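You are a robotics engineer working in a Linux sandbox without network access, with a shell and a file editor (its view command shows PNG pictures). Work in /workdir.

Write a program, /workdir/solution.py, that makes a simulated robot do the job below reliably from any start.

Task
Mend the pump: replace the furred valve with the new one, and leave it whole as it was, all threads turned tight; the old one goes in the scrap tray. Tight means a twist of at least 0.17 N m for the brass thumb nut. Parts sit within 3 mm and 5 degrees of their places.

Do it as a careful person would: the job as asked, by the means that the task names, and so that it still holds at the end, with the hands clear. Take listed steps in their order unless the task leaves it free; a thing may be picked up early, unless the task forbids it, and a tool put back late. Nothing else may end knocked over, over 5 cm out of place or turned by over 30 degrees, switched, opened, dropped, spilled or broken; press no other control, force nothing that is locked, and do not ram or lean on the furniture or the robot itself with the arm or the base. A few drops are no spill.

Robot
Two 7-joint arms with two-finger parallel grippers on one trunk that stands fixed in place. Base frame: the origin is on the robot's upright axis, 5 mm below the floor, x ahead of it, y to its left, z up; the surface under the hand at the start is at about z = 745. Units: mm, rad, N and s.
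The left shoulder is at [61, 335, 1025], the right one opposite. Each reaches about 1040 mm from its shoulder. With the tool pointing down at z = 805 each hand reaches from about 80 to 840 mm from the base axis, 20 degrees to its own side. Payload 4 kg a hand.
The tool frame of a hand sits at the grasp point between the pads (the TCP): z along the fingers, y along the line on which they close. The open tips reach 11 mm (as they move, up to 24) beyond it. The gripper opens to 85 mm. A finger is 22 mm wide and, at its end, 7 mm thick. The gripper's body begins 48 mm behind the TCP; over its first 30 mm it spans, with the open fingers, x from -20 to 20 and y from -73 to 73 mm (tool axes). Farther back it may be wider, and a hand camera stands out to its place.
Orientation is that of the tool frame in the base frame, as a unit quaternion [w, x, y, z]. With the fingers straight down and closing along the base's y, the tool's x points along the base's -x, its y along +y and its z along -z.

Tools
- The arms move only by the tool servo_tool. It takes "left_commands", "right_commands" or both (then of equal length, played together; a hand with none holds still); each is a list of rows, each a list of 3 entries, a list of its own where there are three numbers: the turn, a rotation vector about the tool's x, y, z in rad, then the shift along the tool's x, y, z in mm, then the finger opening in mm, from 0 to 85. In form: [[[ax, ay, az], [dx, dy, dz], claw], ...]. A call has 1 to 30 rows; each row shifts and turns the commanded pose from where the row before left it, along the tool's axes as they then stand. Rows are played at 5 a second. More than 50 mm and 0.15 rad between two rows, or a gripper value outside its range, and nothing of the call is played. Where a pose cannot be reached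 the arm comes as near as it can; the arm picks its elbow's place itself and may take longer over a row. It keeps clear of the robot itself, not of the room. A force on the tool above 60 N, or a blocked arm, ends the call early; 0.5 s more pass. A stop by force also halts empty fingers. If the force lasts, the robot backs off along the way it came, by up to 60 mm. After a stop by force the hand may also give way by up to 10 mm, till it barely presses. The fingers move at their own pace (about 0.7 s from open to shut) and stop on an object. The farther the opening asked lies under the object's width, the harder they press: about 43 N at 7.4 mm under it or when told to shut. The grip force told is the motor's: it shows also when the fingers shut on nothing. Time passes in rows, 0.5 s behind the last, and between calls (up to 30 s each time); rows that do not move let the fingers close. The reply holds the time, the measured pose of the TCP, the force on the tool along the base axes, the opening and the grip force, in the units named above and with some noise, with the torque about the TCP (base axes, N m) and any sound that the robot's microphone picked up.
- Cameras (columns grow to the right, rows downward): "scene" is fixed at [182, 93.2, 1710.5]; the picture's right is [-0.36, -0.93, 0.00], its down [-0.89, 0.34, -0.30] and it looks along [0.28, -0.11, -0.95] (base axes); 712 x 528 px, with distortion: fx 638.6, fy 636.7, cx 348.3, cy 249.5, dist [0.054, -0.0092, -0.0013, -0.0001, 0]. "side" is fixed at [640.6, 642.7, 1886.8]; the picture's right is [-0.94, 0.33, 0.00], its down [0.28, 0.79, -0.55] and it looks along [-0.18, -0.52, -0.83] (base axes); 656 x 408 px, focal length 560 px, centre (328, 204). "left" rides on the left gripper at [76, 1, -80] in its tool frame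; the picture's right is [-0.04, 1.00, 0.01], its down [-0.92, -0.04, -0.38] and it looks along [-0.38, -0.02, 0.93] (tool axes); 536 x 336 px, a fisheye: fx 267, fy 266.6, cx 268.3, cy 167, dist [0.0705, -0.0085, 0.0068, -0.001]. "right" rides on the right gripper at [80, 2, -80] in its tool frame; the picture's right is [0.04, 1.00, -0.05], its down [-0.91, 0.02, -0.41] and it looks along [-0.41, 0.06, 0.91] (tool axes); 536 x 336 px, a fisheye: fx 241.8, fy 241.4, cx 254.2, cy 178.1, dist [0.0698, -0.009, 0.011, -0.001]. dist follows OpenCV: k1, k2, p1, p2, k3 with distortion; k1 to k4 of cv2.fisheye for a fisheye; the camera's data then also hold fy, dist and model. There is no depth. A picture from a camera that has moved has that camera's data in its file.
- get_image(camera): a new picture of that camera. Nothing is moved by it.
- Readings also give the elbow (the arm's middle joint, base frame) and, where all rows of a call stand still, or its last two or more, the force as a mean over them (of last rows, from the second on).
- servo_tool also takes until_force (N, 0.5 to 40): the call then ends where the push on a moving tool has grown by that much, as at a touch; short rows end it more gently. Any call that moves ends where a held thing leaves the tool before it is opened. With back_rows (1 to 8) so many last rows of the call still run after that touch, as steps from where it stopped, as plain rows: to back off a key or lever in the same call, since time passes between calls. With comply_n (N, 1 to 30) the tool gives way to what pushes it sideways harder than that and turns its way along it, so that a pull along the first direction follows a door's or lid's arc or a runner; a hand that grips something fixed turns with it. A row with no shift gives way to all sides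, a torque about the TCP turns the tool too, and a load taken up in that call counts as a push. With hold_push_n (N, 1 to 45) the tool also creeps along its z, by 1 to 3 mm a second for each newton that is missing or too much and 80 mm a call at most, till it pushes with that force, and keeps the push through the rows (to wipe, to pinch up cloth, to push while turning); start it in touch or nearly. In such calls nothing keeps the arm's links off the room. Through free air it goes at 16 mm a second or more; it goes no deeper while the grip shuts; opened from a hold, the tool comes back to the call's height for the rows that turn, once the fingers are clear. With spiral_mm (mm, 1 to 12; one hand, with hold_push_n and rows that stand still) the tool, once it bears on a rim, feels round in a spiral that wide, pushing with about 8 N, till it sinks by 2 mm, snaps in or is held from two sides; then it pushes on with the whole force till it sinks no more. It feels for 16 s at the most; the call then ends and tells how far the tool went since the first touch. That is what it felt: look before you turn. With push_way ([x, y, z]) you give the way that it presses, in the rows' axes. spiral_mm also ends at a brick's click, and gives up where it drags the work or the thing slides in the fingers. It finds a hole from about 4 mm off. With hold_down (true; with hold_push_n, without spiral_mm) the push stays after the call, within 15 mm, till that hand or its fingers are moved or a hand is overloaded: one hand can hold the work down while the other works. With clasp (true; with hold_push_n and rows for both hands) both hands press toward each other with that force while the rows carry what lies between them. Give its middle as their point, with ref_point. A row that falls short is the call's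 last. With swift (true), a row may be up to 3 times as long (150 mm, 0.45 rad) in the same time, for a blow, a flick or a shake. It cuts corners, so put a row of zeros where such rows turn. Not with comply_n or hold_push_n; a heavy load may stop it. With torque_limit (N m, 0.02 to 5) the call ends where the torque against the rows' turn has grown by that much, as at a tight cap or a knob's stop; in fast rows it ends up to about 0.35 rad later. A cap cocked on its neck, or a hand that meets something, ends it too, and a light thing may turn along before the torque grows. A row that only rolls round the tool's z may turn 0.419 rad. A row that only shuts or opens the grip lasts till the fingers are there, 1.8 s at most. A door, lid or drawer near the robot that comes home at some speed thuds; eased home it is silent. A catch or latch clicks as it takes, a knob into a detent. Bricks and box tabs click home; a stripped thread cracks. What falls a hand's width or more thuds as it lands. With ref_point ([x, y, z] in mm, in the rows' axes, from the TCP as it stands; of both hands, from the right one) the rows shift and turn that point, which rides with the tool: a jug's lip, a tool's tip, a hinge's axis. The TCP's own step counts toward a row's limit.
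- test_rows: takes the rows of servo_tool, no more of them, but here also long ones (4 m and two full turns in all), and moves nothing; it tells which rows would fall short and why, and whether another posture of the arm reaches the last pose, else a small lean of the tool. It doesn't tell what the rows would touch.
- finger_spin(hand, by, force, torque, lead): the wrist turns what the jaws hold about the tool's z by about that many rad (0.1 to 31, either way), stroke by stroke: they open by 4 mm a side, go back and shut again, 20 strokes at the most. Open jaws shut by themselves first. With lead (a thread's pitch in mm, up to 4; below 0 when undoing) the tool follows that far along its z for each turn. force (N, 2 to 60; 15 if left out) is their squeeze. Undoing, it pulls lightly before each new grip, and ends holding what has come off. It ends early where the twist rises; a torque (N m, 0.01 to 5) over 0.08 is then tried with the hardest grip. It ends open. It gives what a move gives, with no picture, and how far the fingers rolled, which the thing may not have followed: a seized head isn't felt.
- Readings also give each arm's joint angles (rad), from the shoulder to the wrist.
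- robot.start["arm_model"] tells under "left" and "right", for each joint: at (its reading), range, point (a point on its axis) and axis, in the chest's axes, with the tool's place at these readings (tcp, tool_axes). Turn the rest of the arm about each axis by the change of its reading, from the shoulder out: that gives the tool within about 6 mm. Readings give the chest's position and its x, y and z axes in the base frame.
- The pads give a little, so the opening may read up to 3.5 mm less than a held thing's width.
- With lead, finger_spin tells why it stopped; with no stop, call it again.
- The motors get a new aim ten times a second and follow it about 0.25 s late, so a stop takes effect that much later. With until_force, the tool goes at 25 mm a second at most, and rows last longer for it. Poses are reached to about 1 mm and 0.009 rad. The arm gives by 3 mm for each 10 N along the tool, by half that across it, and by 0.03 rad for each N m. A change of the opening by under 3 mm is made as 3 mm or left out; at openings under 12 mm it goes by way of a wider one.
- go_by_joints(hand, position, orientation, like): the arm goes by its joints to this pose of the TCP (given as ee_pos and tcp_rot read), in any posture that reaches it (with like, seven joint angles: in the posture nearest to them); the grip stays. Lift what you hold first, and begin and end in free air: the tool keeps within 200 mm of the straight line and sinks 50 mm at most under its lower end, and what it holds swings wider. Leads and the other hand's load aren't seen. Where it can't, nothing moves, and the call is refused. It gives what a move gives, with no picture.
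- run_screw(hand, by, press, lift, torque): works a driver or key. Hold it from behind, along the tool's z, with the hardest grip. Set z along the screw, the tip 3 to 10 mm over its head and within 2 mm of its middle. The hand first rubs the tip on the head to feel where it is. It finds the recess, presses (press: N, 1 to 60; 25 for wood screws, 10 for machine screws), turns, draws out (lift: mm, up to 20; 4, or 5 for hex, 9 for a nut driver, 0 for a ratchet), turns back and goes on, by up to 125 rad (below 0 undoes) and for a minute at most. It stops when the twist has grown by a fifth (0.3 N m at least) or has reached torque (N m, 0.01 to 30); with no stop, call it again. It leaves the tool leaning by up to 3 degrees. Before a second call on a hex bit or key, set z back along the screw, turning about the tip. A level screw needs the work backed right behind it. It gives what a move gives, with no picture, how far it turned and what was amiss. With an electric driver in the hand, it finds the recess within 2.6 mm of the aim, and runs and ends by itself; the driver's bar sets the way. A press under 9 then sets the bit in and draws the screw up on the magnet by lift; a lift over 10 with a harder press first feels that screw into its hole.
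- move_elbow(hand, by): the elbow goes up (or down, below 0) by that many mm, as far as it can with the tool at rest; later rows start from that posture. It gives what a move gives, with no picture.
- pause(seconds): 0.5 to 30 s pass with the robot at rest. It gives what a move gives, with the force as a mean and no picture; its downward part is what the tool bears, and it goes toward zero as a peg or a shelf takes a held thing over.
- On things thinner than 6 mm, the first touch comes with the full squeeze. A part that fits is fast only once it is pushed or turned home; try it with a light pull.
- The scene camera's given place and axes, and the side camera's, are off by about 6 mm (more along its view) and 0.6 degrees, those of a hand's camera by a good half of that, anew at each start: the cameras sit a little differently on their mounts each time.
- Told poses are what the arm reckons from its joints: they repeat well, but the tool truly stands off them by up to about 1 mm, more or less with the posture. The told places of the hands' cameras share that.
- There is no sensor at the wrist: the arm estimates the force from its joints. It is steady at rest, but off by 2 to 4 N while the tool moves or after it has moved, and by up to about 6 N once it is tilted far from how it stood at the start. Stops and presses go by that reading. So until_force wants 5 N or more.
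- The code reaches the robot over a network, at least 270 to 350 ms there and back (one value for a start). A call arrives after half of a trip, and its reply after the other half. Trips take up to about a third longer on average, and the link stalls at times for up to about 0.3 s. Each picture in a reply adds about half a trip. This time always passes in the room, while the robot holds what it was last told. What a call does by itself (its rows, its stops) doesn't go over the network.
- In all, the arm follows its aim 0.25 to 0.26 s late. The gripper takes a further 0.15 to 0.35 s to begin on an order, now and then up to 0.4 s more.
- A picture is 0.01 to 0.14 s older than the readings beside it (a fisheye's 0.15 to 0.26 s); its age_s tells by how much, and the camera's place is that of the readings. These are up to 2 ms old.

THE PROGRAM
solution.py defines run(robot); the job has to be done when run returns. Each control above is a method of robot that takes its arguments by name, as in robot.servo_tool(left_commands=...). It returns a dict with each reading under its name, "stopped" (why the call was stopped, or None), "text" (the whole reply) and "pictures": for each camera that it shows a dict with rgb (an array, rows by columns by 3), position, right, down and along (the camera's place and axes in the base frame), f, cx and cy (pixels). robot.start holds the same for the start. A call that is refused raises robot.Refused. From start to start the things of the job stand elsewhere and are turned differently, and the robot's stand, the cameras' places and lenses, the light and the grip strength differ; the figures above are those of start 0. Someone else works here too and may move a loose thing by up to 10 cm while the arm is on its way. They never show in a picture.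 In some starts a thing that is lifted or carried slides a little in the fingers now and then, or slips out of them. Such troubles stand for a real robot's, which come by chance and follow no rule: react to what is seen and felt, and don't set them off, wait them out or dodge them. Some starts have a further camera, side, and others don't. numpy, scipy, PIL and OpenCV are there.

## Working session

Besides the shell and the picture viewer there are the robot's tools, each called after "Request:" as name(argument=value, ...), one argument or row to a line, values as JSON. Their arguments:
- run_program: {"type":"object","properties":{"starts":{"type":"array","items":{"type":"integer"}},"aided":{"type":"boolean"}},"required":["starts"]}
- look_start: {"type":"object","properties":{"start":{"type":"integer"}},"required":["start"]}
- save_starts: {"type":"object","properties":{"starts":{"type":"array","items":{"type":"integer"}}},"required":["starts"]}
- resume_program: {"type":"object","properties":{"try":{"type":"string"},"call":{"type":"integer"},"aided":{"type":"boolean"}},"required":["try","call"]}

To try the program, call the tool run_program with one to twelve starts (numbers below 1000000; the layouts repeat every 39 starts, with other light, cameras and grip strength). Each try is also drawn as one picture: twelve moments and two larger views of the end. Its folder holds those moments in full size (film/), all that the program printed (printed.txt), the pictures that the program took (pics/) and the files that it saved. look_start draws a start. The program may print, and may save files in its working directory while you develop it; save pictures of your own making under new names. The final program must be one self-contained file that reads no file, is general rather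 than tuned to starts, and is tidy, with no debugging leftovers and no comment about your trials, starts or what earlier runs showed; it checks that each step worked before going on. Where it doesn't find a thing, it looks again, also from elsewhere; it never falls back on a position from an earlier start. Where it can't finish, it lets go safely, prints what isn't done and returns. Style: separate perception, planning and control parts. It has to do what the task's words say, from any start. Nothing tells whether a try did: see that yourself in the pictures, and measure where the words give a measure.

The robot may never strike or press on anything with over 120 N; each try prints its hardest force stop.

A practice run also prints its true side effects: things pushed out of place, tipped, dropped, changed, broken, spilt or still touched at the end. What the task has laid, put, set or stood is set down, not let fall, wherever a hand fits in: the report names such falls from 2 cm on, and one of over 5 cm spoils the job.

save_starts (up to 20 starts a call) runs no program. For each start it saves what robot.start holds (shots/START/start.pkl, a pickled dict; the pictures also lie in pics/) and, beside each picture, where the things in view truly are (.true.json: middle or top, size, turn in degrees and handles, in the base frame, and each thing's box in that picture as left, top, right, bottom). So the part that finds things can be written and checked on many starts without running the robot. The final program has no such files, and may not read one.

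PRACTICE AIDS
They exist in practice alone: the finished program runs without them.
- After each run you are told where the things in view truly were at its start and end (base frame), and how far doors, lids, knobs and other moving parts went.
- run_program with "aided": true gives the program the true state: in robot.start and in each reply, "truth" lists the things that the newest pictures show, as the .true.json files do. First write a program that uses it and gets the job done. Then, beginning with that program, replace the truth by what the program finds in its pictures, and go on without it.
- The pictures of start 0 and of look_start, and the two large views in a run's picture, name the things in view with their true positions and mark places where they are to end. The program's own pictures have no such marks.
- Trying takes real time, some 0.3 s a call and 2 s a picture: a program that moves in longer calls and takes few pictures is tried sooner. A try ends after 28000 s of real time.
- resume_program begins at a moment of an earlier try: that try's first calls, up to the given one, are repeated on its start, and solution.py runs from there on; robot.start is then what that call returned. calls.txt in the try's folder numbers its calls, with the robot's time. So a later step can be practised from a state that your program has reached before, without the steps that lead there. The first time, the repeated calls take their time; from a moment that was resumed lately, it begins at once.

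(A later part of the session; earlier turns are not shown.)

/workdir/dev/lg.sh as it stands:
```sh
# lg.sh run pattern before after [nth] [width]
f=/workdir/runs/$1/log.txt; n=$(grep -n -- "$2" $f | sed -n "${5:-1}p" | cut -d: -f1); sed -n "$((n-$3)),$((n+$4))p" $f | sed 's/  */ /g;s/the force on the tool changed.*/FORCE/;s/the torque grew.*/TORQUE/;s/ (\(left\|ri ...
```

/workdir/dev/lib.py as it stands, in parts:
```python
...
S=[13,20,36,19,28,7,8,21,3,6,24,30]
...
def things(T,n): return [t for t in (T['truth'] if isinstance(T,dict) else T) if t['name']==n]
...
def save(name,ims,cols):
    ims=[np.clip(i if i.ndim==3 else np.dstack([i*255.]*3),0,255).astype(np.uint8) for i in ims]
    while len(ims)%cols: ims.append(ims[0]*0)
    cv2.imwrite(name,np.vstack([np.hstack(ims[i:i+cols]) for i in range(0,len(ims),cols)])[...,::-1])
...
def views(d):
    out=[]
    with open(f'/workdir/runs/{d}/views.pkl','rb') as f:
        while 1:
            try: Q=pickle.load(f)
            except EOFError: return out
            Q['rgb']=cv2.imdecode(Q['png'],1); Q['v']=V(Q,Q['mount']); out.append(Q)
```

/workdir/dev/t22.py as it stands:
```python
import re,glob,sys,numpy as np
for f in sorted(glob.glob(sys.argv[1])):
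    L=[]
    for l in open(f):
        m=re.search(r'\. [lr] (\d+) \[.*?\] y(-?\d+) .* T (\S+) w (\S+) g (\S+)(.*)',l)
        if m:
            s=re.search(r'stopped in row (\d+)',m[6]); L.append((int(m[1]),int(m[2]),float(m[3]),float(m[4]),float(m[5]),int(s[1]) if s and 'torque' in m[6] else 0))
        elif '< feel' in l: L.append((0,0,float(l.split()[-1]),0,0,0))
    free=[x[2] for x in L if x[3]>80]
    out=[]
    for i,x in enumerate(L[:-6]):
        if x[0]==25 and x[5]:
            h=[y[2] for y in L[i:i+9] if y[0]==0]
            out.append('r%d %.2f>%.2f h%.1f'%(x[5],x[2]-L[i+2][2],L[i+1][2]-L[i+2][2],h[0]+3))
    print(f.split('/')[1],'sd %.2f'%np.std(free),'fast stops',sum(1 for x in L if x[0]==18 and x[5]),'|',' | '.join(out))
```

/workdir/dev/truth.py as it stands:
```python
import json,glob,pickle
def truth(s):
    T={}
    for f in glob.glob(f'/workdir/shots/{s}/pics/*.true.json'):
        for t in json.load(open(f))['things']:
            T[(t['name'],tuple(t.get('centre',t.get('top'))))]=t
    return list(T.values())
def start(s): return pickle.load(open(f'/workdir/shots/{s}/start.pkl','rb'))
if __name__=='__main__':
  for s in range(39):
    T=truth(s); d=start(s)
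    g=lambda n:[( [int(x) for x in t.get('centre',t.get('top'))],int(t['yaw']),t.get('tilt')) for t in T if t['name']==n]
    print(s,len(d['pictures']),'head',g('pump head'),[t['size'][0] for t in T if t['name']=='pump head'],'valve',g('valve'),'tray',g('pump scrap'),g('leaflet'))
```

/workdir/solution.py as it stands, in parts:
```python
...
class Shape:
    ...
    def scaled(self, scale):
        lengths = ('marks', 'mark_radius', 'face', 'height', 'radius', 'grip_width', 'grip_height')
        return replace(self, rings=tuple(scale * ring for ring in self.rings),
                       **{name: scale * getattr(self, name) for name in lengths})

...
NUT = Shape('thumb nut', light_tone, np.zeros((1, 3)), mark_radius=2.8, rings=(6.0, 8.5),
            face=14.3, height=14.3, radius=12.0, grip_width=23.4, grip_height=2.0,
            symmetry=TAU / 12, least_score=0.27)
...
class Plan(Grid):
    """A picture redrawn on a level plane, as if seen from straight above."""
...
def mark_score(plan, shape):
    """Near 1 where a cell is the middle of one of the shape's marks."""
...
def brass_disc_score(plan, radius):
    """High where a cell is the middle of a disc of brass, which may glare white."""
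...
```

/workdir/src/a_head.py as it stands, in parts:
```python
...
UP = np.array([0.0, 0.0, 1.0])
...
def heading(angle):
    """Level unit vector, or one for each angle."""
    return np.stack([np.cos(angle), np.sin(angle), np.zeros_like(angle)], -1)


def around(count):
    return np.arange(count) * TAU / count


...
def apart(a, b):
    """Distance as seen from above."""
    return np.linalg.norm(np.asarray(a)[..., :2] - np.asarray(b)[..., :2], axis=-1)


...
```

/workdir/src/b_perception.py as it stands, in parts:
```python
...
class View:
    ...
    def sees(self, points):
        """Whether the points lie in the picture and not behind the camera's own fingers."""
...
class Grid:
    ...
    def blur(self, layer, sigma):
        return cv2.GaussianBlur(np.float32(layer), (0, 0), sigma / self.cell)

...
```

```bash
cd /workdir && sh dev/lg.sh 022_start646 "! set_down" 6 8 1 200; echo; sh dev/lg.sh 022_start646 "! pick_up" 12 8 1 200;echo;  sh dev/lg.sh 022_start26 "! insert" 6 8 1 200; echo; sh dev/lg.sh 022_start26 "! start_thread" 6 8 1 200; echo; sh dev/lg.sh 022_start6 "! start_thread" 6 8 1 200; echo; sh dev/lg.sh 022_start141 "! locate" 130 36 1 170
```

```text
 146 474.0 > approach [462.4 105.6 889.3] 20
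 147 476.0 . l 6 [462.4 105.5 890. ] y123 l0.2 F [-0.6 -1.5 -1.3] T -0.1 w 27.5 g 38.1
 147 476.0 < approach False
 147 476.0 > park
 147 476.0 > set_down [622.4 105.6 748.6]
 148 478.6 . l 13 [622.8 104.8 896.6] y123 l0.1 F [ 1.8 -3.2 -0.6] T 0.27 w 0.0 g 30.2 heard: thud stopped in row 9: the held thing left the tool; the commanded pose is now the measured one
 148 478.6 ! set_down Trouble('the pump head slipped out of the fingers')
 148 478.6 ! park Trouble('the pump head slipped out of the fingers')
 148 478.6 > retrieve pump head
 148 478.6 > locate pump head
 149 480.5 . l 3 [623.2 104.9 919.7] y123 l0.0 F [ 2. -2.5 -0.4] T 0.12 w 84.8 g 0.1
 150 480.5 PIC 19 search []
 150 480.5 > candidates pump head View
 150 480.5 < candidates [Pose([610.6 110.8 748.6] yaw 10.3 tilt 0.0 s0.41)]
 150 480.5 > measure pump head Pose([610.6 110.8 748.6] yaw 10.3 tilt 0.0 s0.41)

 178 528.7 < measure Pose([436.5 291.9 746.6] yaw 40.0 tilt 1.7 s0.00)
 178 528.7 > pick_up new valve 2.79 0.00
 179 534.8 . l 23 [435.8 292.1 817.5] y160 l0.5 F [ 0.8 -3. 0.2] T 0.2 w 28.3 g 0.0
 180 534.8 PIC 30 pick_up []
 180 534.8 fit new valve 6 rays d [ 0.4 0.6 -0.1] dyaw 0.2 [Pose([436.9 292.6 748.5] yaw 40.1 tilt 1.7 s0.00) 0.26]
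 181 536.7 . l 3 [436.2 293. 780.1] y160 l0.5 F [ 1.2 -2.2 1.1] T 0.19 w 28.3 g 0.0
 181 536.7 > approach [436.9 292.6 762.7]
 182 538.3 . l 4 [437.2 292.8 762.7] y160 l0.5 F [ 1. -2.9 2. ] T 0.22 w 28.3 g 0.2
 182 538.3 < approach False
 183 539.9 . l 1 [436.9 292.7 762.6] y160 l0.3 F [ 1. -2.6 1.1] T 0.1 w 0.0 g 26.7
 184 541.3 . l 1 [436.9 292.7 762.6] y160 l0.3 F [ 1. -2.7 1.1] T 0.1 w 27.9 g 0.0
 185 542.5 . l 2 [437. 293. 767.9] y160 l0.3 F [ 0.6 -2.1 1.3] T -0.14 w 27.9 g 0.0
 185 542.5 ! pick_up Trouble('the fingers missed the new valve')
 185 542.5 ! fetch Trouble('the fingers missed the new valve')
 185 542.5 > fetch new valve [462.4 105.6 889.4] 0.06
 185 542.5 > locate new valve
 186 545.7 . l 8 [436.8 292.7 919.5] y160 l0.1 F [ 0.8 -2.7 0.3] T 0.23 w 85.3 g 0.0
 187 545.7 PIC 31 search []
 187 545.7 > candidates new valve View
 187 545.7 < candidates [Pose([379.1 251.2 748.6] yaw 43.2 tilt 0.0 s0.39)]
 187 545.7 > measure new valve Pose([379.1 251.2 748.6] yaw 43.2 tilt 0.0 s0.39)

 196 563.9 . l 7 [617.1 -3.1 750. ] y111 l0.1 F [-0.3 -0.4 2.3] T -0.16 w 39.5 g 0.0
 196 563.9 < approach False
 197 565.6 . l 1 [617.2 -3.1 750.6] y111 l0.1 F [-0.5 -0.5 3.3] T -0.12 w 26.0 g 50.0
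 198 566.8 . l 2 [616.9 -3. 755.6] y111 l0.1 F [ 0.8 -0.1 0.5] T -0.21 w 26.0 g 50.0
 198 566.8 > insert 92.00 22.00 8
 199 568.6 . l 13 [617. -3.3 863.7] y111 l0.1 F [-0.6 -1.4 0.8] T -0.4 w 0.0 g 40.9 stopped in row 5: the held thing left the tool; the commanded pose is now the measured one
 199 568.6 ! insert Trouble('the pump head slipped out of the fingers')
 199 568.6 > fetch pump head [458.7 -3.3 863.6] -0.16
 199 568.6 > locate pump head
 200 570.5 . l 3 [617.2 -3.5 893.7] y111 l0.2 F [-0.5 -0.8 1.9] T -0.13 w 84.8 g 0.0
 201 570.5 PIC 36 search []
 201 570.5 > candidates pump head View
 201 570.5 < candidates [Pose([614. -0.6 732.4] yaw 0.0 tilt 0.0 s0.45)]
 201 570.5 > measure pump head Pose([614. -0.6 732.4] yaw 0.0 tilt 0.0 s0.45)
 202 574.8 . l 10 [614.6 -45.6 893.7] y-179 l0.1 F [ 0.4 -0.2 1.5] T -0.23 w 84.8 g 0.1

 227 622.6 . l 4 [554.2 93.1 734. ] y-67 l0.1 F [1. 0.1 2.7] T -0.21 w 36.9 g 0.0
 227 622.6 < approach False
 228 624.0 . l 1 [554.2 93.1 734.9] y-67 l0.1 F [ 0.3 -0.6 2.6] T -0.2 w 22.4 g 49.8
 229 625.2 . l 2 [554.6 92.5 739.5] y-67 l0.1 F [-0.7 -1.7 1.6] T -0.44 w 22.4 g 49.8
 229 625.2 > start_thread 0
 230 627.1 . l 13 [554.7 92.8 883. ] y-68 l0.2 F [-0.5 -1.8 1.4] T -0.38 w 0.0 g 40.1 heard: thud stopped in row 6: the held thing left the tool; the commanded pose is now the measured one
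 230 627.1 ! start_thread Trouble('the thumb nut slipped out of the fingers')
 230 627.1 > fetch thumb nut [504.5 -10.5 847.5]
 230 627.1 > locate thumb nut
 231 629.1 . l 3 [554.5 92.6 893.5] y-67 l0.1 F [ 1.3 -0.8 1. ] T -0.52 w 85.3 g 0.0
 232 629.1 PIC 45 search []
 232 629.1 > candidates thumb nut View
 232 629.1 < candidates [Pose([404.6 73.9 732.4] yaw 0.0 tilt 0.0 s0.72)]
 232 629.1 > measure thumb nut Pose([404.6 73.9 732.4] yaw 0.0 tilt 0.0 s0.72)
 233 631.6 . l 4 [442.7 97.3 893.6] y-59 l0.1 F [ 0.8 -0.8 3.2] T -0.31 w 85.3 g 0.0

 358 1040.3 . r 5 [354. -94.5 740.5] y1 l0.4 F [-0.6 -1.3 1.1] T 0.29 w 37.2 g 0.0
 358 1040.3 < approach False
 359 1041.7 . r 1 [355. -94.6 740.8] y1 l0.3 F [-1.4 -0.5 0.6] T 0.2 w 23.2 g 47.4
 360 1043.0 . r 2 [354.9 -94.7 745.6] y1 l0.3 F [-0.4 -0.7 -0.9] T 0.12 w 23.2 g 46.6
 360 1043.0 > start_thread 2
 361 1044.8 . r 12 [354. -95. 892.3] y1 l0.2 F [-1.2 0.5 -0.9] T 0.14 w 0.0 g 36.4 heard: thud stopped in row 6: the held thing left the tool; the commanded pose is now the measured one
 361 1044.8 ! start_thread Trouble('the thumb nut slipped out of the fingers')
 361 1044.8 > fetch thumb nut [451.5 -89.3 857.8]
 361 1044.8 > locate thumb nut
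 362 1046.7 . r 3 [353.7 -95.3 904.5] y1 l0.1 F [-0.2 -0.7 0.3] T 0.06 w 85.2 g 0.0
 363 1046.7 PIC 60 search []
 363 1046.7 > candidates thumb nut View
 363 1046.7 < candidates [Pose([349.1 8.8 738.6] yaw 0.0 tilt 0.0 s0.67)]
 363 1046.7 > measure thumb nut Pose([349.1 8.8 738.6] yaw 0.0 tilt 0.0 s0.67)
 364 1049.5 . r 5 [368.1 49.3 903.3] y-26 l0.5 F [-0.6 -1. 0.4] T 0.07 w 85.2 g 0.0

 280 833.5 . r 1 [510.5 -10.2 845.8] y-123 l0.1 F [-1.2 -0.5 -1.5] T -0.16 w 34.0 g 0.1
 280 833.5 < firm_twist 0.37
 280 833.5 > firm_twist 0
 281 836.5 . r 6 [510.4 -10.5 845.5] y-95 l0.3 F [-0.5 -0.3 -0.3] T 0.13 w 24.1 g 42.2
 282 842.8 . r 25 [510.5 -10.5 845.5] y-148 l0.0 F [-1.2 0.3 -0.2] T -0.24 w 23.7 g 42.7 stopped in row 25: TORQUE
 283 844.1 . r 3 [510.6 -10.4 845.5] y-152 l0.1 F [-1.3 -1.1 -0.4] T 0.28 w 24.1 g 42.9
 284 845.6 . r 1 [510.6 -10.4 845.5] y-152 l0.1 F [-1.6 -0.6 -0.6] T -0.14 w 33.7 g 0.1
 284 845.6 < firm_twist 0.42
 284 845.6 < comes_tight True
 285 846.8 . r 1 [510.6 -10.4 845.5] y-152 l0.1 F [-1.6 -0.6 -0.7] T -0.14 w 43.7 g 0.0
 286 849.9 . r 7 [510.2 -10.8 870.3] y-152 l0.1 F [-1. 1. -0.8] T -0.15 w 0.0 g 34.0
 286 849.9 > feel 860.83 6
 286 849.9 > approach [510.1 -10.6 848.8] 1.50 5.00 18.00
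 287 853.0 . r 15 [510.5 -10.4 857.7] y-153 l0.1 F [-2.5 -0.6 0.7] T -0.08 w 0.0 g 34.4 stopped in row 11: FORCE
 287 853.0 < approach True
 287 853.0 < feel -3.13
 287 853.0 < attempt True
 287 853.0 > attempt free_hand fit_nut{'index': 1}
 287 853.0 > fetch thumb nut [439.2 39.6 857.9]
 287 853.0 > locate thumb nut
 288 855.4 . r 8 [403.3 123.3 904.7] y-153 l0.1 F [-0.3 -0.2 -0.5] T -0.25 w 85.1 g 0.1
 289 855.4 PIC 45 search []
 289 855.4 > candidates thumb nut View
 289 855.4 < candidates [Pose([402.8 123.6 737.7] yaw 0.0 tilt 0.0 s0.60)]
 289 855.4 > measure thumb nut Pose([402.8 123.6 737.7] yaw 0.0 tilt 0.0 s0.60)
 290 859.7 . r 13 [443.5 143.2 904.2] y-65 l0.1 F [-2.5 0.1 0.6] T -0.27 w 85.1 g 0.0
 291 859.7 PIC 46 measure []
 292 863.3 . r 11 [403. 123.4 965.2] y7 l0.1 F [-1.7 -0.9 -0.7] T -0.1 w 85.1 g 0.0
 293 863.3 PIC 47 search []
 293 863.3 > candidates thumb nut View
 293 863.3 < candidates [Pose([402.3 123.4 737.7] yaw 0.0 tilt 0.0 s0.56)]
 293 863.3 > measure thumb nut Pose([402.3 123.4 737.7] yaw 0.0 tilt 0.0 s0.56)
 294 867.1 . r 11 [443. 143.2 903.9] y-65 l0.2 F [-1. 0.2 -1.3] T 0.06 w 85.1 g 0.0
 295 867.1 PIC 48 measure []
 296 869.2 . r 3 [402.5 123. 964.4] y-82 l0.3 F [-2.2 -0.7 -0.5] T -0.29 w 85.1 g 0.0
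 297 869.2 PIC 49 search []
 297 869.2 > candidates thumb nut View
 297 869.2 < candidates [Pose([402.9 125.4 737.7] yaw 0.0 tilt 0.0 s0.30)]
 298 873.4 . r 13 [402.8 123. 964.5] y-172 l0.3 F [-2.6 -0.6 0.6] T -0.06 w 85.1 g 0.1
 299 873.4 PIC 50 search []
 299 873.4 > candidates thumb nut View
 299 873.4 < candidates [Pose([402.1 123.5 737.7] yaw 0.0 tilt 0.0 s0.47)]
 300 877.6 . r 13 [402.9 123.4 965. ] y99 l0.1 F [-0.9 0.9 -0.3] T -0.09 w 85.1 g 0.0
 301 877.6 PIC 51 search []
 301 877.6 > candidates thumb nut View
 301 877.6 < candidates [Pose([402.8 123.1 737.7] yaw 0.0 tilt 0.0 s0.63)]
 302 879.8 . r 3 [351.7 188.1 964.6] y106 l0.2 F [ 0. -0.7 1.9] T -0.26 w 85.1 g 0.1
 303 879.8 PIC 52 search []
 303 879.8 > candidates thumb nut View
 303 879.8 < candidates [Pose([403.2 122.5 737.7] yaw 0.0 tilt 0.0 s0.39)]
 304 884.0 . r 13 [352.3 187.1 964.5] y-164 l0.0 F [-0.2 -0.1 -0.6] T -0.22 w 85.1 g 0.0
 305 884.0 PIC 53 search []
 305 884.0 > candidates thumb nut View
 305 884.0 < candidates [Pose([402.6 123.6 737.7] yaw 0.0 tilt 0.0 s0.52)]
 306 888.4 . r 13 [352.6 187.3 964.4] y-75 l0.2 F [-1.3 -0.3 0.1] T -0.09 w 85.1 g 0.1
 307 888.4 PIC 54 search []
 307 888.4 > candidates thumb nut View
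 307 888.4 < candidates [Pose([401.6 123.5 737.7] yaw 0.0 tilt 0.0 s0.67)]
 308 892.6 . r 13 [352.6 187.9 964.1] y15 l0.1 F [-1.6 0.3 -0.4] T -0.05 w 85.1 g 0.0
 309 892.6 PIC 55 search []
 309 892.6 > candidates thumb nut View
 309 892.6 < candidates [Pose([402. 122.4 737.7] yaw 0.0 tilt 0.0 s0.72)]
 310 895.7 . r 7 [572.5 186.3 964.7] y-0 l8.3 F [-1.7 1.5 0.8] T -0.18 w 85.1 g 0.0
 311 895.7 PIC 56 search []
 311 895.7 > candidates thumb nut View
 311 895.7 < candidates []
 312 900.0 . r 13 [572.1 187.4 964.9] y-90 l8.5 F [-1.4 1.2 1.3] T -0.16 w 85.1 g 0.0
 313 900.0 PIC 57 search []
 313 900.0 > candidates thumb nut View
 313 900.0 < candidates [Pose([401.1 125.4 737.7] yaw 0.0 tilt 0.0 s0.48)]
 314 904.2 . r 13 [573.1 187.1 964.1] y-180 l8.2 F [-2.1 0.2 0.2] T -0.13 w 85.1 g 0.0
 315 904.2 PIC 58 search []
 315 904.2 > candidates thumb nut View
 315 904.2 < candidates [Pose([403. 125.2 737.7] yaw 0.0 tilt 0.0 s0.58) Pose([505. 46.2 737.7] yaw 0.0 tilt 0.0 s0.36)]
 315 904.2 > measure thumb nut Pose([505. 46.2 737.7] yaw 0.0 tilt 0.0 s0.36)
 316 907.4 . r 7 [537.7 16.8 904.7] y-131 l0.2 F [-0.4 -0.8 0.3] T 0.0 w 85.1 g 0.0
 317 907.4 PIC 59 measure []
 318 912.8 . r 20 [573.6 187.5 966. ] y90 l8.5 F [-2.3 0.1 1.3] T -0.26 w 85.1 g 0.1
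 319 914.0 . r 2 [572.9 187.8 964.9] y91 l8.4 F [-2.3 0. 0.5] T -0.24 w 85.1 g 0.0
 320 914.0 PIC 60 search []
 320 914.0 > candidates thumb nut View
 320 914.0 < candidates [Pose([401.7 124.7 737.7] yaw 0.0 tilt 0.0 s0.58)]
 321 917.2 . r 7 [682.6 -2.8 964.4] y73 l4.3 F [-3.1 0.6 2. ] T -0.16 w 85.1 g 0.0
 322 917.2 PIC 61 search []
 322 917.2 > candidates thumb nut View
 322 917.2 < candidates []
 323 921.3 . r 13 [682.7 -3.4 965.6] y163 l4.3 F [-0.8 -0.9 0.1] T -0.08 w 85.1 g 0.1
 324 921.3 PIC 62 search []
 324 921.3 > candidates thumb nut View
 324 921.3 < candidates []
 325 925.6 . r 13 [682.2 -2.8 963.8] y-107 l4.1 F [ 0.2 -0.7 0.1] T -0.08 w 85.1 g 0.0
 326 925.6 PIC 63 search []
 326 925.6 > candidates thumb nut View
 326 925.6 < candidates []
 327 930.3 . r 13 [682.4 -3.4 964.2] y-18 l4.1 F [-1.2 -1.4 -0.3] T -0.08 w 85.1 g 0.0
 328 930.3 PIC 64 search []
 328 930.3 > candidates thumb nut View
 328 930.3 < candidates []
 329 934.4 . r 11 [ 351.9 -193.2 963.8] y-20 l0.3 F [-0.7 -0.7 -0.5] T -0.19 w 85.1 g 0.0
 330 934.4 PIC 65 search []
 330 934.4 > candidates thumb nut View
 330 934.4 < candidates []
 331 938.7 . r 13 [ 352. -192.2 964.3] y-110 l0.2 F [-1.9 0.4 0.5] T -0.18 w 85.1 g 0.0
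 332 938.7 PIC 66 search []
 332 938.7 > candidates thumb nut View
 332 938.7 < candidates []
 333 942.9 . r 13 [ 352.2 -192.3 964.5] y160 l0.2 F [-1.4 -1.3 -0.2] T -0.31 w 85.1 g 0.1
 334 942.9 PIC 67 search []
 334 942.9 > candidates thumb nut View
 334 942.9 < candidates []
 335 947.1 . r 13 [ 351.8 -192.3 964.2] y70 l0.1 F [-0.7 -0.9 -0.3] T -0.22 w 85.1 g 0.0
 336 947.1 PIC 68 search []
 336 947.1 > candidates thumb nut View
 336 947.1 < candidates []
 337 950.2 . r 7 [ 572.8 -192.8 964. ] y60 l0.1 F [-1. -1.3 -0.6] T -0.23 w 85.1 g 0.1
 338 950.2 PIC 69 search []
 338 950.2 > candidates thumb nut View
 338 950.2 < candidates []
 339 954.5 . r 13 [ 572. -193.1 964.7] y150 l0.2 F [-0.3 -1.7 0.3] T -0.11 w 85.1 g 0.1
 340 954.5 PIC 70 search []
 340 954.5 > candidates thumb nut View
 340 954.5 < candidates []
 341 958.8 . r 13 [ 572.1 -193.1 963.8] y-120 l0.1 F [-2.4 -2. -0.9] T -0.07 w 85.1 g 0.0
 342 958.8 PIC 71 search []
 342 958.8 > candidates thumb nut View
 342 958.8 < candidates []
 343 963.0 . r 13 [ 572. -193.5 964.2] y-30 l0.2 F [-0.5 -1.5 -0.9] T 0.07 w 85.1 g 0.1
 344 963.0 PIC 72 search []
 344 963.0 > candidates thumb nut View
 344 963.0 < candidates []
 344 963.0 ! locate Trouble('the thumb nut is not to be seen')
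 344 963.0 ! fetch Trouble('the thumb nut is not to be seen')
 344 963.0 > fetch thumb nut [439.2 39.6 857.9]
 344 963.0 > locate thumb nut
 345 966.8 . r 11 [403.4 123.9 903.5] y-31 l0.3 F [-4.2 -1.8 -2.2] T -0.13 w 85.1 g 0.0
 346 966.8 PIC 73 search []
 346 966.8 > candidates thumb nut View
 346 966.8 < candidates [Pose([402.1 123.7 737.7] yaw 0.0 tilt 0.0 s0.69)]
 346 966.8 > measure thumb nut Pose([402.1 123.7 737.7] yaw 0.0 tilt 0.0 s0.69)
 347 969.4 . r 5 [443.2 143.8 904.4] y-64 l0.2 F [-1.8 -1.3 -0.7] T -0.22 w 85.1 g 0.0
 348 969.4 PIC 74 measure []
 349 972.1 . r 3 [361.2 105.5 904.5] y-65 l0.1 F [-1.2 0. -1.2] T -0.06 w 85.1 g 0.1
 350 972.1 PIC 75 measure []
 350 972.1 fit thumb nut 2 rays d [ 0.7 -0.5 -0.7] dyaw 0.0 [Pose([402.8 123.2 737. ] yaw 0.0 tilt 0.0 s0.00) 0.10]
 350 972.1 < measure Pose([402.8 123.2 737. ] yaw 0.0 tilt 0.0 s0.00)
 350 972.1 > pick_up thumb nut 0.07 0.00
 351 976.8 . r 16 [402.5 124. 794. ] y4 l0.3 F [-2.4 -0.3 0.1] T -0.05 w 38.1 g 0.0
 352 976.8 PIC 76 pick_up []
 352 976.8 fit thumb nut 1 rays d [0.3 0.4 0. ] dyaw 0.0 [Pose([403.1 123.6 737.7] yaw 4.2 tilt 0.0 s0.00) 0.01]
 353 979.4 . r 3 [403.7 123.5 760.4] y4 l0.3 F [-1.8 -0.1 -0.7] T 0.05 w 38.1 g 0.0
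 353 979.4 > approach [403.1 123.6 739.7]
 354 981.9 . r 5 [403.4 124.2 739.4] y4 l0.3 F [-0.1 0.1 0.1] T -0.11 w 38.1 g 0.1
 354 981.9 < approach False
 355 983.5 . r 1 [403.6 124.1 739.4] y4 l0.3 F [ 0. 0.4 -0.1] T -0.09 w 0.0 g 33.5
 356 985.0 . r 1 [403.6 124. 739.3] y4 l0.3 F [-0.1 0.3 -0.1] T -0.09 w 38.1 g 0.1
 357 986.2 . r 2 [403.2 123.7 744.9] y4 l0.3 F [-0.2 0.5 0.4] T -0.32 w 38.1 g 0.1
 357 986.2 ! pick_up Trouble('the fingers missed the thumb nut')
 357 986.2 ! fetch Trouble('the fingers missed the thumb nut')
 357 986.2 > fetch thumb nut [439.2 39.6 857.9]
 357 986.2 > locate thumb nut
 358 989.5 . r 8 [402.7 123.8 904.5] y4 l0.3 F [-0.2 -0.7 -0.4] T -0.21 w 85.1 g 0.0
 359 989.5 PIC 77 search []
 359 989.5 > candidates thumb nut View
 359 989.5 < candidates [Pose([444. 158.3 737.7] yaw 0.0 tilt 0.0 s0.71)]
 359 989.5 > measure thumb nut Pose([444. 158.3 737.7] yaw 0.0 tilt 0.0 s0.71)
 360 994.4 . r 13 [489.4 163.1 904. ] y-84 l0.4 F [-1.6 -1.1 0.5] T 0.08 w 85.1 g 0.0
 361 994.4 PIC 78 measure []
```

```bash
cd /workdir && cat dev/lib.py && cat > dev/t30.py <<'E'
import sys; sys.path[:0]=['/workdir','/workdir/dev']
from lib import *
import solution as S
V=views('022_start141')
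ims=[]
for i in (45,46,48,74,75):
    v=V[i]; v=v if isinstance(v,S.View) else v[0]
    sh=S.NUT.scaled(1.01)
    c=np.array([402.8,123.4,737.7])
    p=S.Plan(v,c+sh.face*S.UP,24,1.0)
    m=S.mark_score(p,sh); b=S.brass_disc_score(p,sh.radius)
    k=np.unravel_index(np.argmax(np.minimum(m,b)),m.shape)
    print(i,m.max(),b[20:29,20:29].max(),m[k],b[k],p.rgb[24,32])
    ims.append(S.Plan(v,c+sh.face*S.UP,30,0.25).rgb)
save('/tmp/a.png',np.hstack(ims))
E
python3 dev/t30.py; python3 dev/t22.py 'runs/022_*/log.txt' 2>&1 | cut -c1-250; grep -h "< firm_twist" runs/022_*/log.txt | awk '{print $5}' | sort -n | tr '\n' ' '
```

```text
import glob,pickle,sys,time
for f in sorted(glob.glob('/workdir/src/[a-d]_*.py')): exec(compile(open(f).read(),f,'exec'))
np.set_printoptions(precision=2, suppress=True, linewidth=200)
from truth import truth,start
S=[13,20,36,19,28,7,8,21,3,6,24,30]
def load(s,side): return pickle.load(open(f'/workdir/runs/013_start{s}/{side}_pics.pkl','rb'))
def things(T,n): return [t for t in (T['truth'] if isinstance(T,dict) else T) if t['name']==n]
def circ(N):
    N=np.array(N); return np.linalg.solve(np.c_[2*N[:,:2],np.ones(3)],(N[:,:2]**2).sum(1))[:2]
def save(name,ims,cols):
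    ims=[np.clip(i if i.ndim==3 else np.dstack([i*255.]*3),0,255).astype(np.uint8) for i in ims]
    while len(ims)%cols: ims.append(ims[0]*0)
    cv2.imwrite(name,np.vstack([np.hstack(ims[i:i+cols]) for i in range(0,len(ims),cols)])[...,::-1])
def V(P,mount=np.zeros(6)): return View(P,mount,(P['tip'],P['R'],P['w']) if P.get('model')=='fisheye' and 'w' in P else None)
def views(d):
    out=[]
    with open(f'/workdir/runs/{d}/views.pkl','rb') as f:
        while 1:
            try: Q=pickle.load(f)
            except EOFError: return out
            Q['rgb']=cv2.imdecode(Q['png'],1); Q['v']=V(Q,Q['mount']); out.append(Q)
Traceback (most recent call last):
  File "/workdir/dev/t22.py", line 14, in <module>
    out.append('r%d %.2f>%.2f h%.1f'%(x[5],x[2]-L[i+2][2],L[i+1][2]-L[i+2][2],h[0]+3))
                                                                              ~^^^
IndexError: list index out of range
0.00 0.00 0.00 0.00 0.00 0.00 0.00 0.00 0.00 0.00 0.00 0.00 0.00 0.00 0.00 0.00 0.00 0.00 0.00 0.00 0.00 0.00 0.00 0.00 0.00 0.00 0.00 0.00 0.00 0.00 0.00 0.00 0.00 0.00 0.00 0.00 0.01 0.01 0.01 0.02 0.02 0.03 0.13 0.16 0.17 0.17 0.17 0.17 0.17 0.18 0.18 0.18 0.18 0.19 0.20 0.21 0.22 0.22 0.22 0.24 0.24 0.25 0.25 0.25 0.25 0.25 0.25 0.26 0.26 0.26 0.26 0.26 0.27 0.27 0.27 0.27 0.27 0.27 0.27 0.27 0.27 0.28 0.28 0.29 0.29 0.29 0.29 0.29 0.29 0.29 0.29 0.29 0.30 0.30 0.31 0.31 0.31 0.32 0.32 0.32 0.32 0.32 0.33 0.33 0.33 0.33 0.33 0.34 0.34 0.34 0.34 0.34 0.35 0.35 0.35 0.36 0.36 0.36 0.37 0.37 0.37 0.38 0.38 0.38 0.38 0.39 0.39 0.39 0.39 0.39 0.40 0.40 0.40 0.40 0.40 0.41 0.41 0.42 0.42 0.42 0.42 0.42 0.42 0.42 0.42 0.43 0.44 0.44 0.44 0.44 0.44 0.45 0.46 0.46 0.46 0.46 0.48 0.49 0.49 0.49 Traceback (most recent call last):
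  File "/workdir/dev/t30.py", line 7, in <module>
    v=V[i]; v=v if isinstance(v,S.View) else v[0]
                                             ~^^^
KeyError: 0
```

```bash
cd /workdir && for d in runs/022_*; do echo -n "$d: "; grep -h "< firm_twist\|< comes_tight" $d/log.txt | awk '{printf "%s ", $5}' | sed 's/True/T |/g;s/False/F/g'; echo; done; cat > dev/t30.py <<'E'
import sys; sys.path[:0]=['/workdir','/workdir/dev']
from lib import *
Q=views('022_start141')
ims=[]
for i in (45,46,48,74,75):
    v=Q[i]['v']
    sh=NUT.scaled(1.01)
    c=np.array([402.8,123.4,737.7])
    p=Plan(v,c+sh.face*UP,24,1.0)
    m=mark_score(p,sh); b=brass_disc_score(p,sh.radius)
    k=np.unravel_index(np.argmax(np.minimum(m,b)),m.shape)
    print(i,m.max(),b[20:29,20:29].max(),m[k],b[k],p.rgb[24,32])
    ims.append(Plan(v,c+sh.face*UP,30,0.25).rgb)
save('/tmp/a.png',ims,5)
E
python3 dev/t30.py
```

```text
runs/022_start12: 0.33 0.22 0.46 T | 0.39 0.35 0.46 T | 0.24 0.26 0.21 T | 
runs/022_start141: 0.00 F 0.01 0.00 F 0.18 0.18 0.35 F 0.27 0.37 0.42 T | 0.00 F 0.00 F 0.00 F 0.33 0.28 0.35 T | 0.00 F 0.00 F 0.40 0.27 0.29 T | 
runs/022_start22: 0.36 0.39 0.29 T | 0.49 0.27 0.44 T | 0.00 F 0.00 F 0.30 0.31 0.41 T | 
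runs/022_start242: 0.42 0.32 0.45 T | 0.39 0.48 0.49 T | 0.42 0.42 0.32 T | 
runs/022_start26: 0.49 0.17 0.00 F 0.29 0.25 0.27 T | 0.46 0.31 0.25 T | 0.00 F 0.17 0.32 0.39 T | 
runs/022_start28: 0.29 0.00 F 0.24 0.00 F 0.34 0.33 0.29 T | 0.32 0.20 0.29 T | 0.38 0.41 0.33 T | 
runs/022_start343: 0.00 F 0.36 0.40 0.39 T | 0.34 0.17 0.00 F 0.13 0.19 0.25 F 0.38 0.18 0.17 F 0.00 F 0.18 0.26 0.27 T | 0.38 0.00 F 0.34 0.28 0.29 T | 
runs/022_start444: 0.00 F 0.34 0.46 0.40 T | 0.00 F 0.00 F 0.25 0.22 0.00 T | 0.00 F 0.00 F 0.00 F 0.00 F 0.00 F 0.40 0.33 0.26 T | 
runs/022_start545: 0.30 0.00 F 0.27 0.27 0.27 T | 0.42 0.44 0.00 T | 0.00 F 0.42 0.29 0.37 T | 
runs/022_start6: 0.00 F 0.22 0.00 F 0.00 F 0.25 0.29 0.26 T | 0.17 0.26 0.32 T | 0.42 0.37 0.44 T | 
runs/022_start646: 0.02 0.03 0.02 F 0.25 0.27 0.36 T | 0.01 0.00 F 0.01 0.00 F 0.00 F 0.38 0.43 0.42 T | 0.00 F 0.16 0.34 0.44 T | 
runs/022_start747: 0.44 0.31 0.40 T | 
45 0.5997077 0.7288654 0.5997077 0.7063192 [255.07 255.05 255.15]
46 0.58360904 0.38300395 0.3479372 0.24669175 [254.47 252.04 219.26]
48 0.61233735 0.37401256 0.32924128 0.23474547 [253.46 253.19 215.04]
74 0.6695375 0.5953871 0.58727425 0.5706158 [251.04 253.11 163.03]
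75 0.7440887 0.9947741 0.7440887 0.9744347 [254.68 254.81 100.55]
```

View /tmp/a.png

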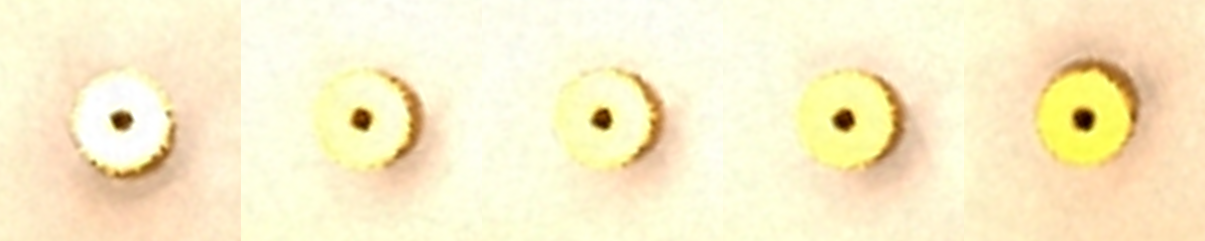

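```bash
cd /workdir && cat > dev/t31.py <<'E'
import sys; sys.path[:0]=['/workdir','/workdir/dev']
from lib import *
ims=[]
for s in (25,26,27,29):
    Q=[q for q in views(f'020_start{s}') if q['tag']=='pics']
    print(s,len(Q))
    for grp,nm in ((Q[:6],'brass thumb nut'),(Q[12:18],'valve')):
        for q in grp:
            T=[t for t in things(q,nm) if t['tilt']>30]
            if not T: ims.append(np.zeros((201,201,3))); continue
            t=T[0]; c=np.array(t['centre'],float)
            ims.append(Plan(q['v'],c,50,0.5).rgb)
        if grp: print(t, q['pump']['foot'])
save('/tmp/a.png',ims,6)
E
python3 dev/t31.py; ls runs | grep 021; cat dev/x3.py 2>/dev/null | head -70
```

```text
25 12
{'name': 'brass thumb nut', 'centre': [551.0, -197.0, 742.0], 'size': [24.0, 24.0, 15.0], 'yaw': 169.0, 'tilt': 90, 'foot_top_z': [727.0, 757.0]} [473.09 -77.67 730.  ]
26 12
{'name': 'brass thumb nut', 'centre': [557.0, 90.0, 744.0], 'size': [23.0, 23.0, 14.0], 'yaw': 173.0, 'tilt': 90, 'foot_top_z': [729.0, 758.0]} [458.71  -3.28 732.4 ]
27 12
{'name': 'brass thumb nut', 'centre': [543.0, 66.0, 751.0], 'size': [24.0, 24.0, 14.0], 'yaw': -149.0, 'tilt': 90, 'foot_top_z': [738.0, 765.0]} [485.1  -56.02 739.1 ]
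29 18
{'name': 'brass thumb nut', 'centre': [550.0, -149.0, 742.0], 'size': [24.0, 24.0, 14.0], 'yaw': 152.0, 'tilt': 90, 'foot_top_z': [729.0, 755.0]} [442.17 -69.65 729.8 ]
{'name': 'brass thumb nut', 'centre': [550.0, -149.0, 742.0], 'size': [24.0, 24.0, 14.0], 'yaw': 152.0, 'tilt': 90, 'foot_top_z': [729.0, 755.0]} [442.17 -69.65 729.8 ]
021_start16
021_start20
021_start31
021_start32
021_start33
021_start34
021_start35
021_start37
def _run(robot):
    w=Work(robot)
    for st in (measure_pump, show_other_hand, find_supplies, partial(remove_nut,index=0)): st(w)
    def quarter(part,foot,width,t1=0.5,t2=-1.0,hh=2,yaw=None):
        h=w.hand; S=w.surroundings(part); mid=h.reach.middle_yaw(foot)
        if yaw is None: yaw=min(mid+wrap(part.pose.yaw+around(12)-mid),key=lambda y:S.stance_cost(h.reach,part.shape,foot,y,t1)+S.stance_cost(h.reach,part.shape,foot,y,t2))
        tip=foot+(hh+11*math.sin(t1))*UP
        h.travel(tip+40*UP,yaw,t1,width+12); h.look(); h.approach(tip); h.move(Leg(opening=0),bound=True); print('w',h.width)
        h.move(Leg(rise=50),Leg(tilt=t2)); h.look(); h.approach(foot,2); print('z',h.tip[2]-foot[2]); h.move(Leg(opening=min(85,width+14)),bound=True)
        return yaw
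    def pics(part,foot):
        h=w.hand; yaw=w.facing_pump(foot)
        for off in ([0,0,0],[0,45,0],[0,-45,0],[78,0,0],[-60,90,0],[150,-60,0]):
            h.hover(foot+rotation(yaw*UP)@off,yaw); h.look()
        h.hover(foot,yaw)
        print([(t['name'],t['centre'],t['yaw'],t['tilt']) for t in robot.get_image(camera=h.side)['truth'] if 'centre' in t and apart(t['centre'],foot)<40],foot)
    nut=w.nuts[0]; foot=nut.pose.foot
    yaw=quarter(nut,foot,24); pics(nut,foot)
    quarter(nut,foot,24,yaw=yaw); pics(nut,foot)
    for _ in range(2):
        try:
            fetch(w,nut,w.pump.studs[0]); start_thread(w,0); print('THREADED'); free_hand(w); break
        except Trouble as e:
            print(e); free_hand(w)
    v=w.new_valve; w.use(w.hand_for(v.pose.foot)); put_aside(w,v,w.hand); foot=v.pose.foot
    quarter(v,foot,54,0.55,-1.2,0.8); pics(v,foot)
```

View /tmp/a.png

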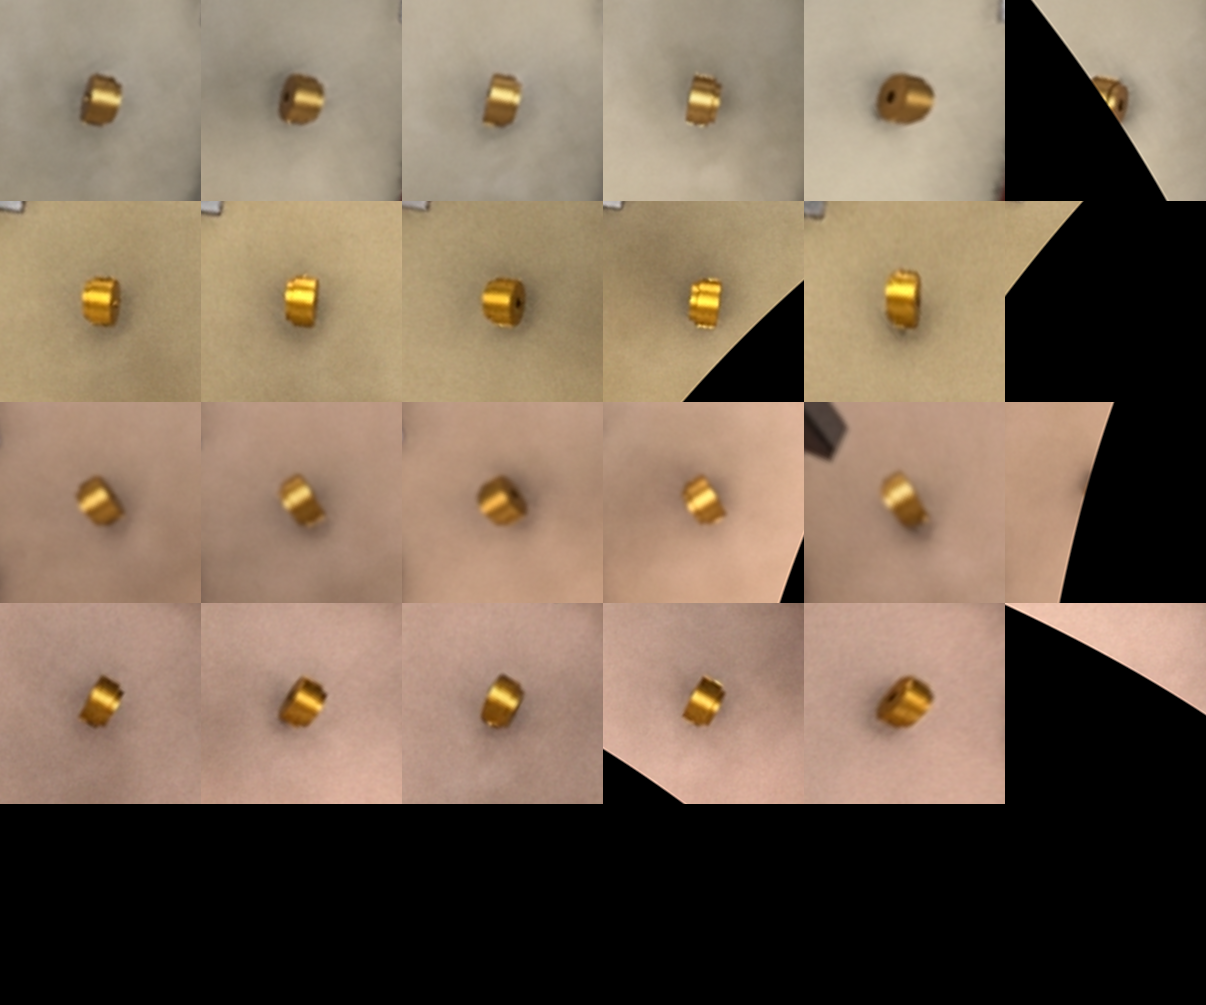

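```bash
cd /workdir && cat > dev/t31.py <<'E'
import sys; sys.path[:0]=['/workdir','/workdir/dev']
from lib import *
ims=[]
for s in (25,26,27,29):
    A=views(f'020_start{s}')
    Q=[q for q in A if q['tag']=='pics']
    t=[t for t in things(Q[3],'brass thumb nut') if t['tilt']>30][0]; c=np.array(t['centre'],float)
    ims.append(Plan(Q[3]['v'],c,20,0.16).rgb)
    K=[q for q in A if q['tag']=='quarter']
    print(s,K[0]['R'][:,0],K[1]['R'][:,2])
    t0=min(things(K[0],'brass thumb nut'),key=lambda t:apart(t['centre'],c))
    ims.append(Plan(K[0]['v'],np.array(t0['centre'],float)+7*UP,20,0.16).rgb)
    for q in [Q[6],Q[9]]+[q for q in A if q['tag']=='pick_up'][:1]:
        t=min(things(q,'brass thumb nut'),key=lambda t:apart(t['centre'],c)); print(t['tilt'])
        ims.append(Plan(q['v'],np.array(t['centre'],float)+7*UP,20,0.16).rgb)
    while len(ims)%5: ims.append(ims[0]*0)
save('/tmp/a.png',ims,5)
E
python3 dev/t31.py
```

```text
25 [ 0.18  0.86 -0.48] [ 0.17  0.83 -0.54]
180
180
180
26 [-0.11 -0.87 -0.48] [-0.1  -0.83 -0.54]
180
180
180
27 [ 0.45 -0.75 -0.48] [ 0.44 -0.72 -0.54]
90
90
90
29 [ 0.41  0.77 -0.48] [ 0.39  0.74 -0.54]Traceback (most recent call last):
  File "/workdir/dev/t31.py", line 14, in <module>
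    t=min(things(q,'brass thumb nut'),key=lambda t:apart(t['centre'],c)); print(t['tilt'])
ValueError: min() iterable argument is empty
```

```bash
cd /workdir && sed -i 's/for s in (25,26,27,29)/for s in (25,26)/' dev/t31.py && python3 dev/t31.py
```

```text
25 [ 0.18  0.86 -0.48] [ 0.17  0.83 -0.54]
180
180
180
26 [-0.11 -0.87 -0.48] [-0.1  -0.83 -0.54]
180
180
180
```

View /tmp/a.png

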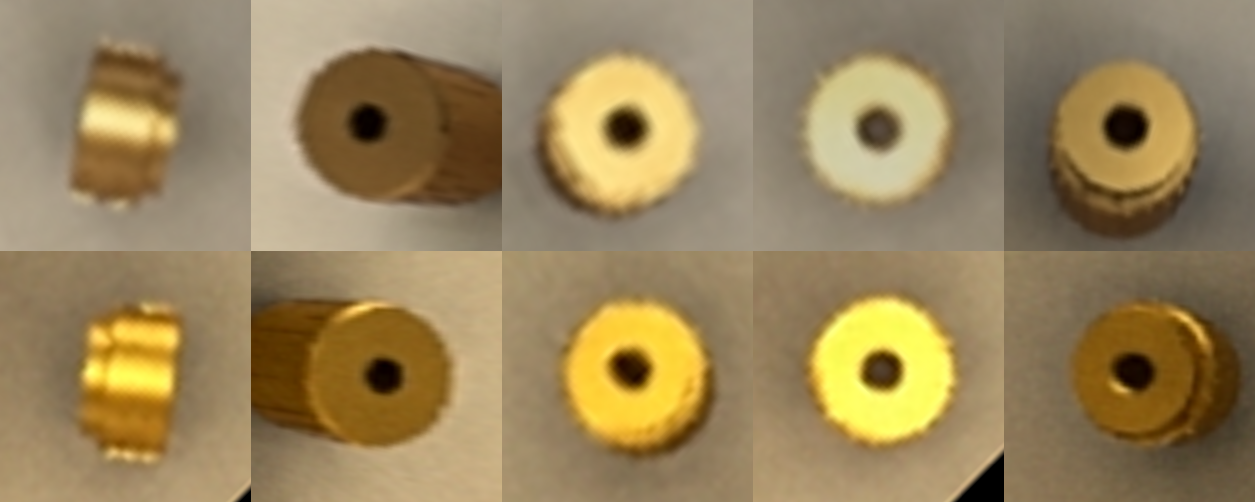

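```bash
cd /workdir && cat > dev/t32.py <<'E'
import sys; sys.path[:0]=['/workdir','/workdir/dev']
from lib import *
ims=[]
def layer(plan,radius):
    ground = cv2.medianBlur(np.uint8(np.minimum(plan.rgb,255)), 2*int(2.5*radius/plan.cell)+1)
    change = np.log((plan.blur(plan.rgb,0.7)+15)/(ground+15.0))
    return np.ptp(change,-1)+np.maximum(change.min(-1),0)
def add(q,c,r):
    p=Plan(q['v'],c,100,1.0); L=layer(p,r)
    z=lambda a: cv2.resize(np.float32(a[60:141,60:141]),None,fx=2,fy=2)
    ims.extend([z(p.rgb),z(L)])
for s in (25,26,27,29):
    Q=[q for q in views(f'020_start{s}') if q['tag']=='pics']
    t=[t for t in things(Q[3],'brass thumb nut') if t['tilt']>30][0]; c=np.array(t['centre'],float)
    for i in (0,3,4): add(Q[i],c,12)
print([t for t in Q[15]['truth'] if 'valve' in t['name']])
for i in range(12,18): add(Q[i],np.array([548,125,745.]),27)
save('/tmp/a.png',ims,6)
E
python3 dev/t32.py
```

```text
[]
```

View /tmp/a.png

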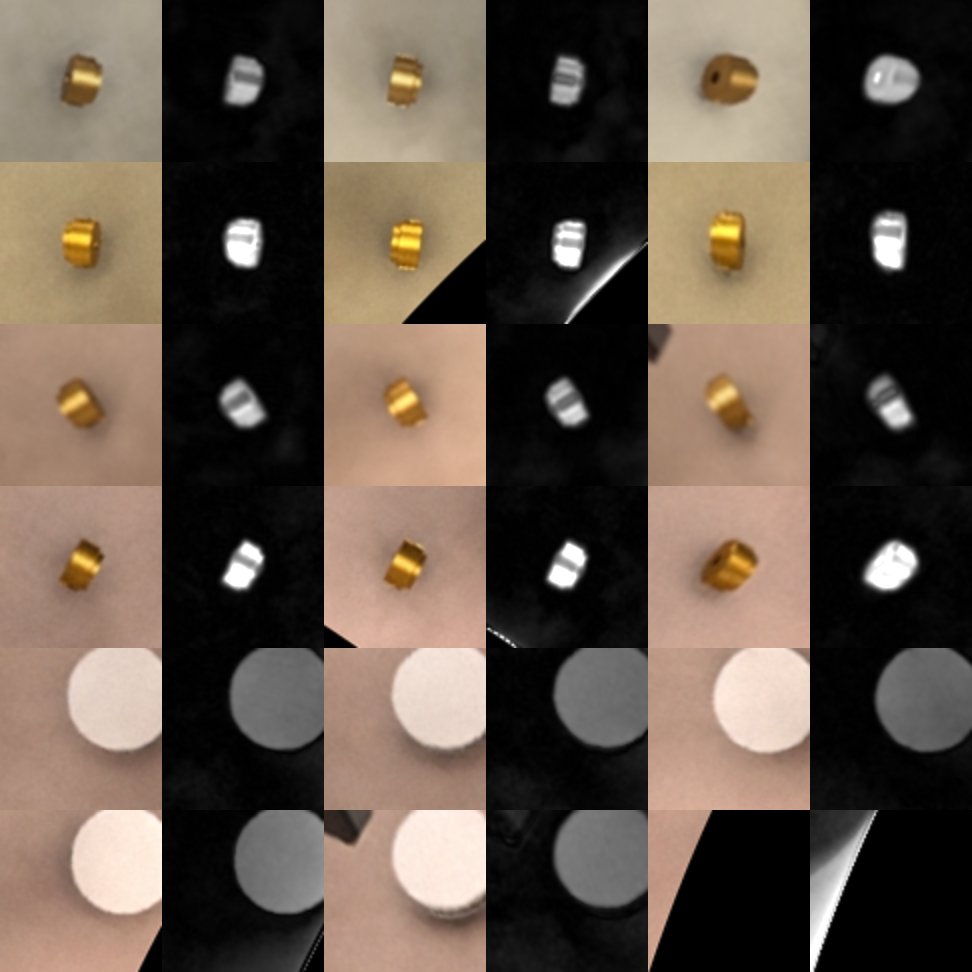

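```bash
cd /workdir && cat > dev/t33.py <<'E'
import sys; sys.path[:0]=['/workdir','/workdir/dev']
from lib import *
seen={}; ims=[]
for d in sorted(glob.glob('runs/018_*')):
    for q in views(d[5:]):
        for t in q['truth'] or []:
            if 'centre' in t and t['name'] not in seen and q['v'].sees(np.array(t['centre'],float)+30*heading(around(6))).all() and apart(t['centre'],q['v'].position)<330:
                seen[t['name']]=t; print(t['name'],t['size'],apart(t['centre'],q['pump']['foot']) if q['pump'] else ''); ims.append(Plan(q['v'],np.array(t['centre'],float),50,0.5).rgb)
save('/tmp/a.png',ims,6)
E
python3 dev/t33.py
```

```text
valve [55.0, 55.0, 24.0] 
pump head [138.0, 103.0, 45.0] 
brass thumb nut [25.0, 25.0, 15.0] 
scrap tray [97.0, 125.0, 23.0] 
spacer tube [15.0, 15.0, 75.0] 
sealing washer [21.0, 21.0, 8.0] 390.14595128881524
vent dome [168.0, 168.0, 39.0] 380.8477298244504
furred valve [55.0, 55.0, 24.0] 147.07286432738684
red plug [13.0, 13.0, 50.0] 435.96214296495185
spacer holder [156.0, 46.0, 27.0] 386.8867805653566
leaflet [427.0, 196.0, 270.0] 
```

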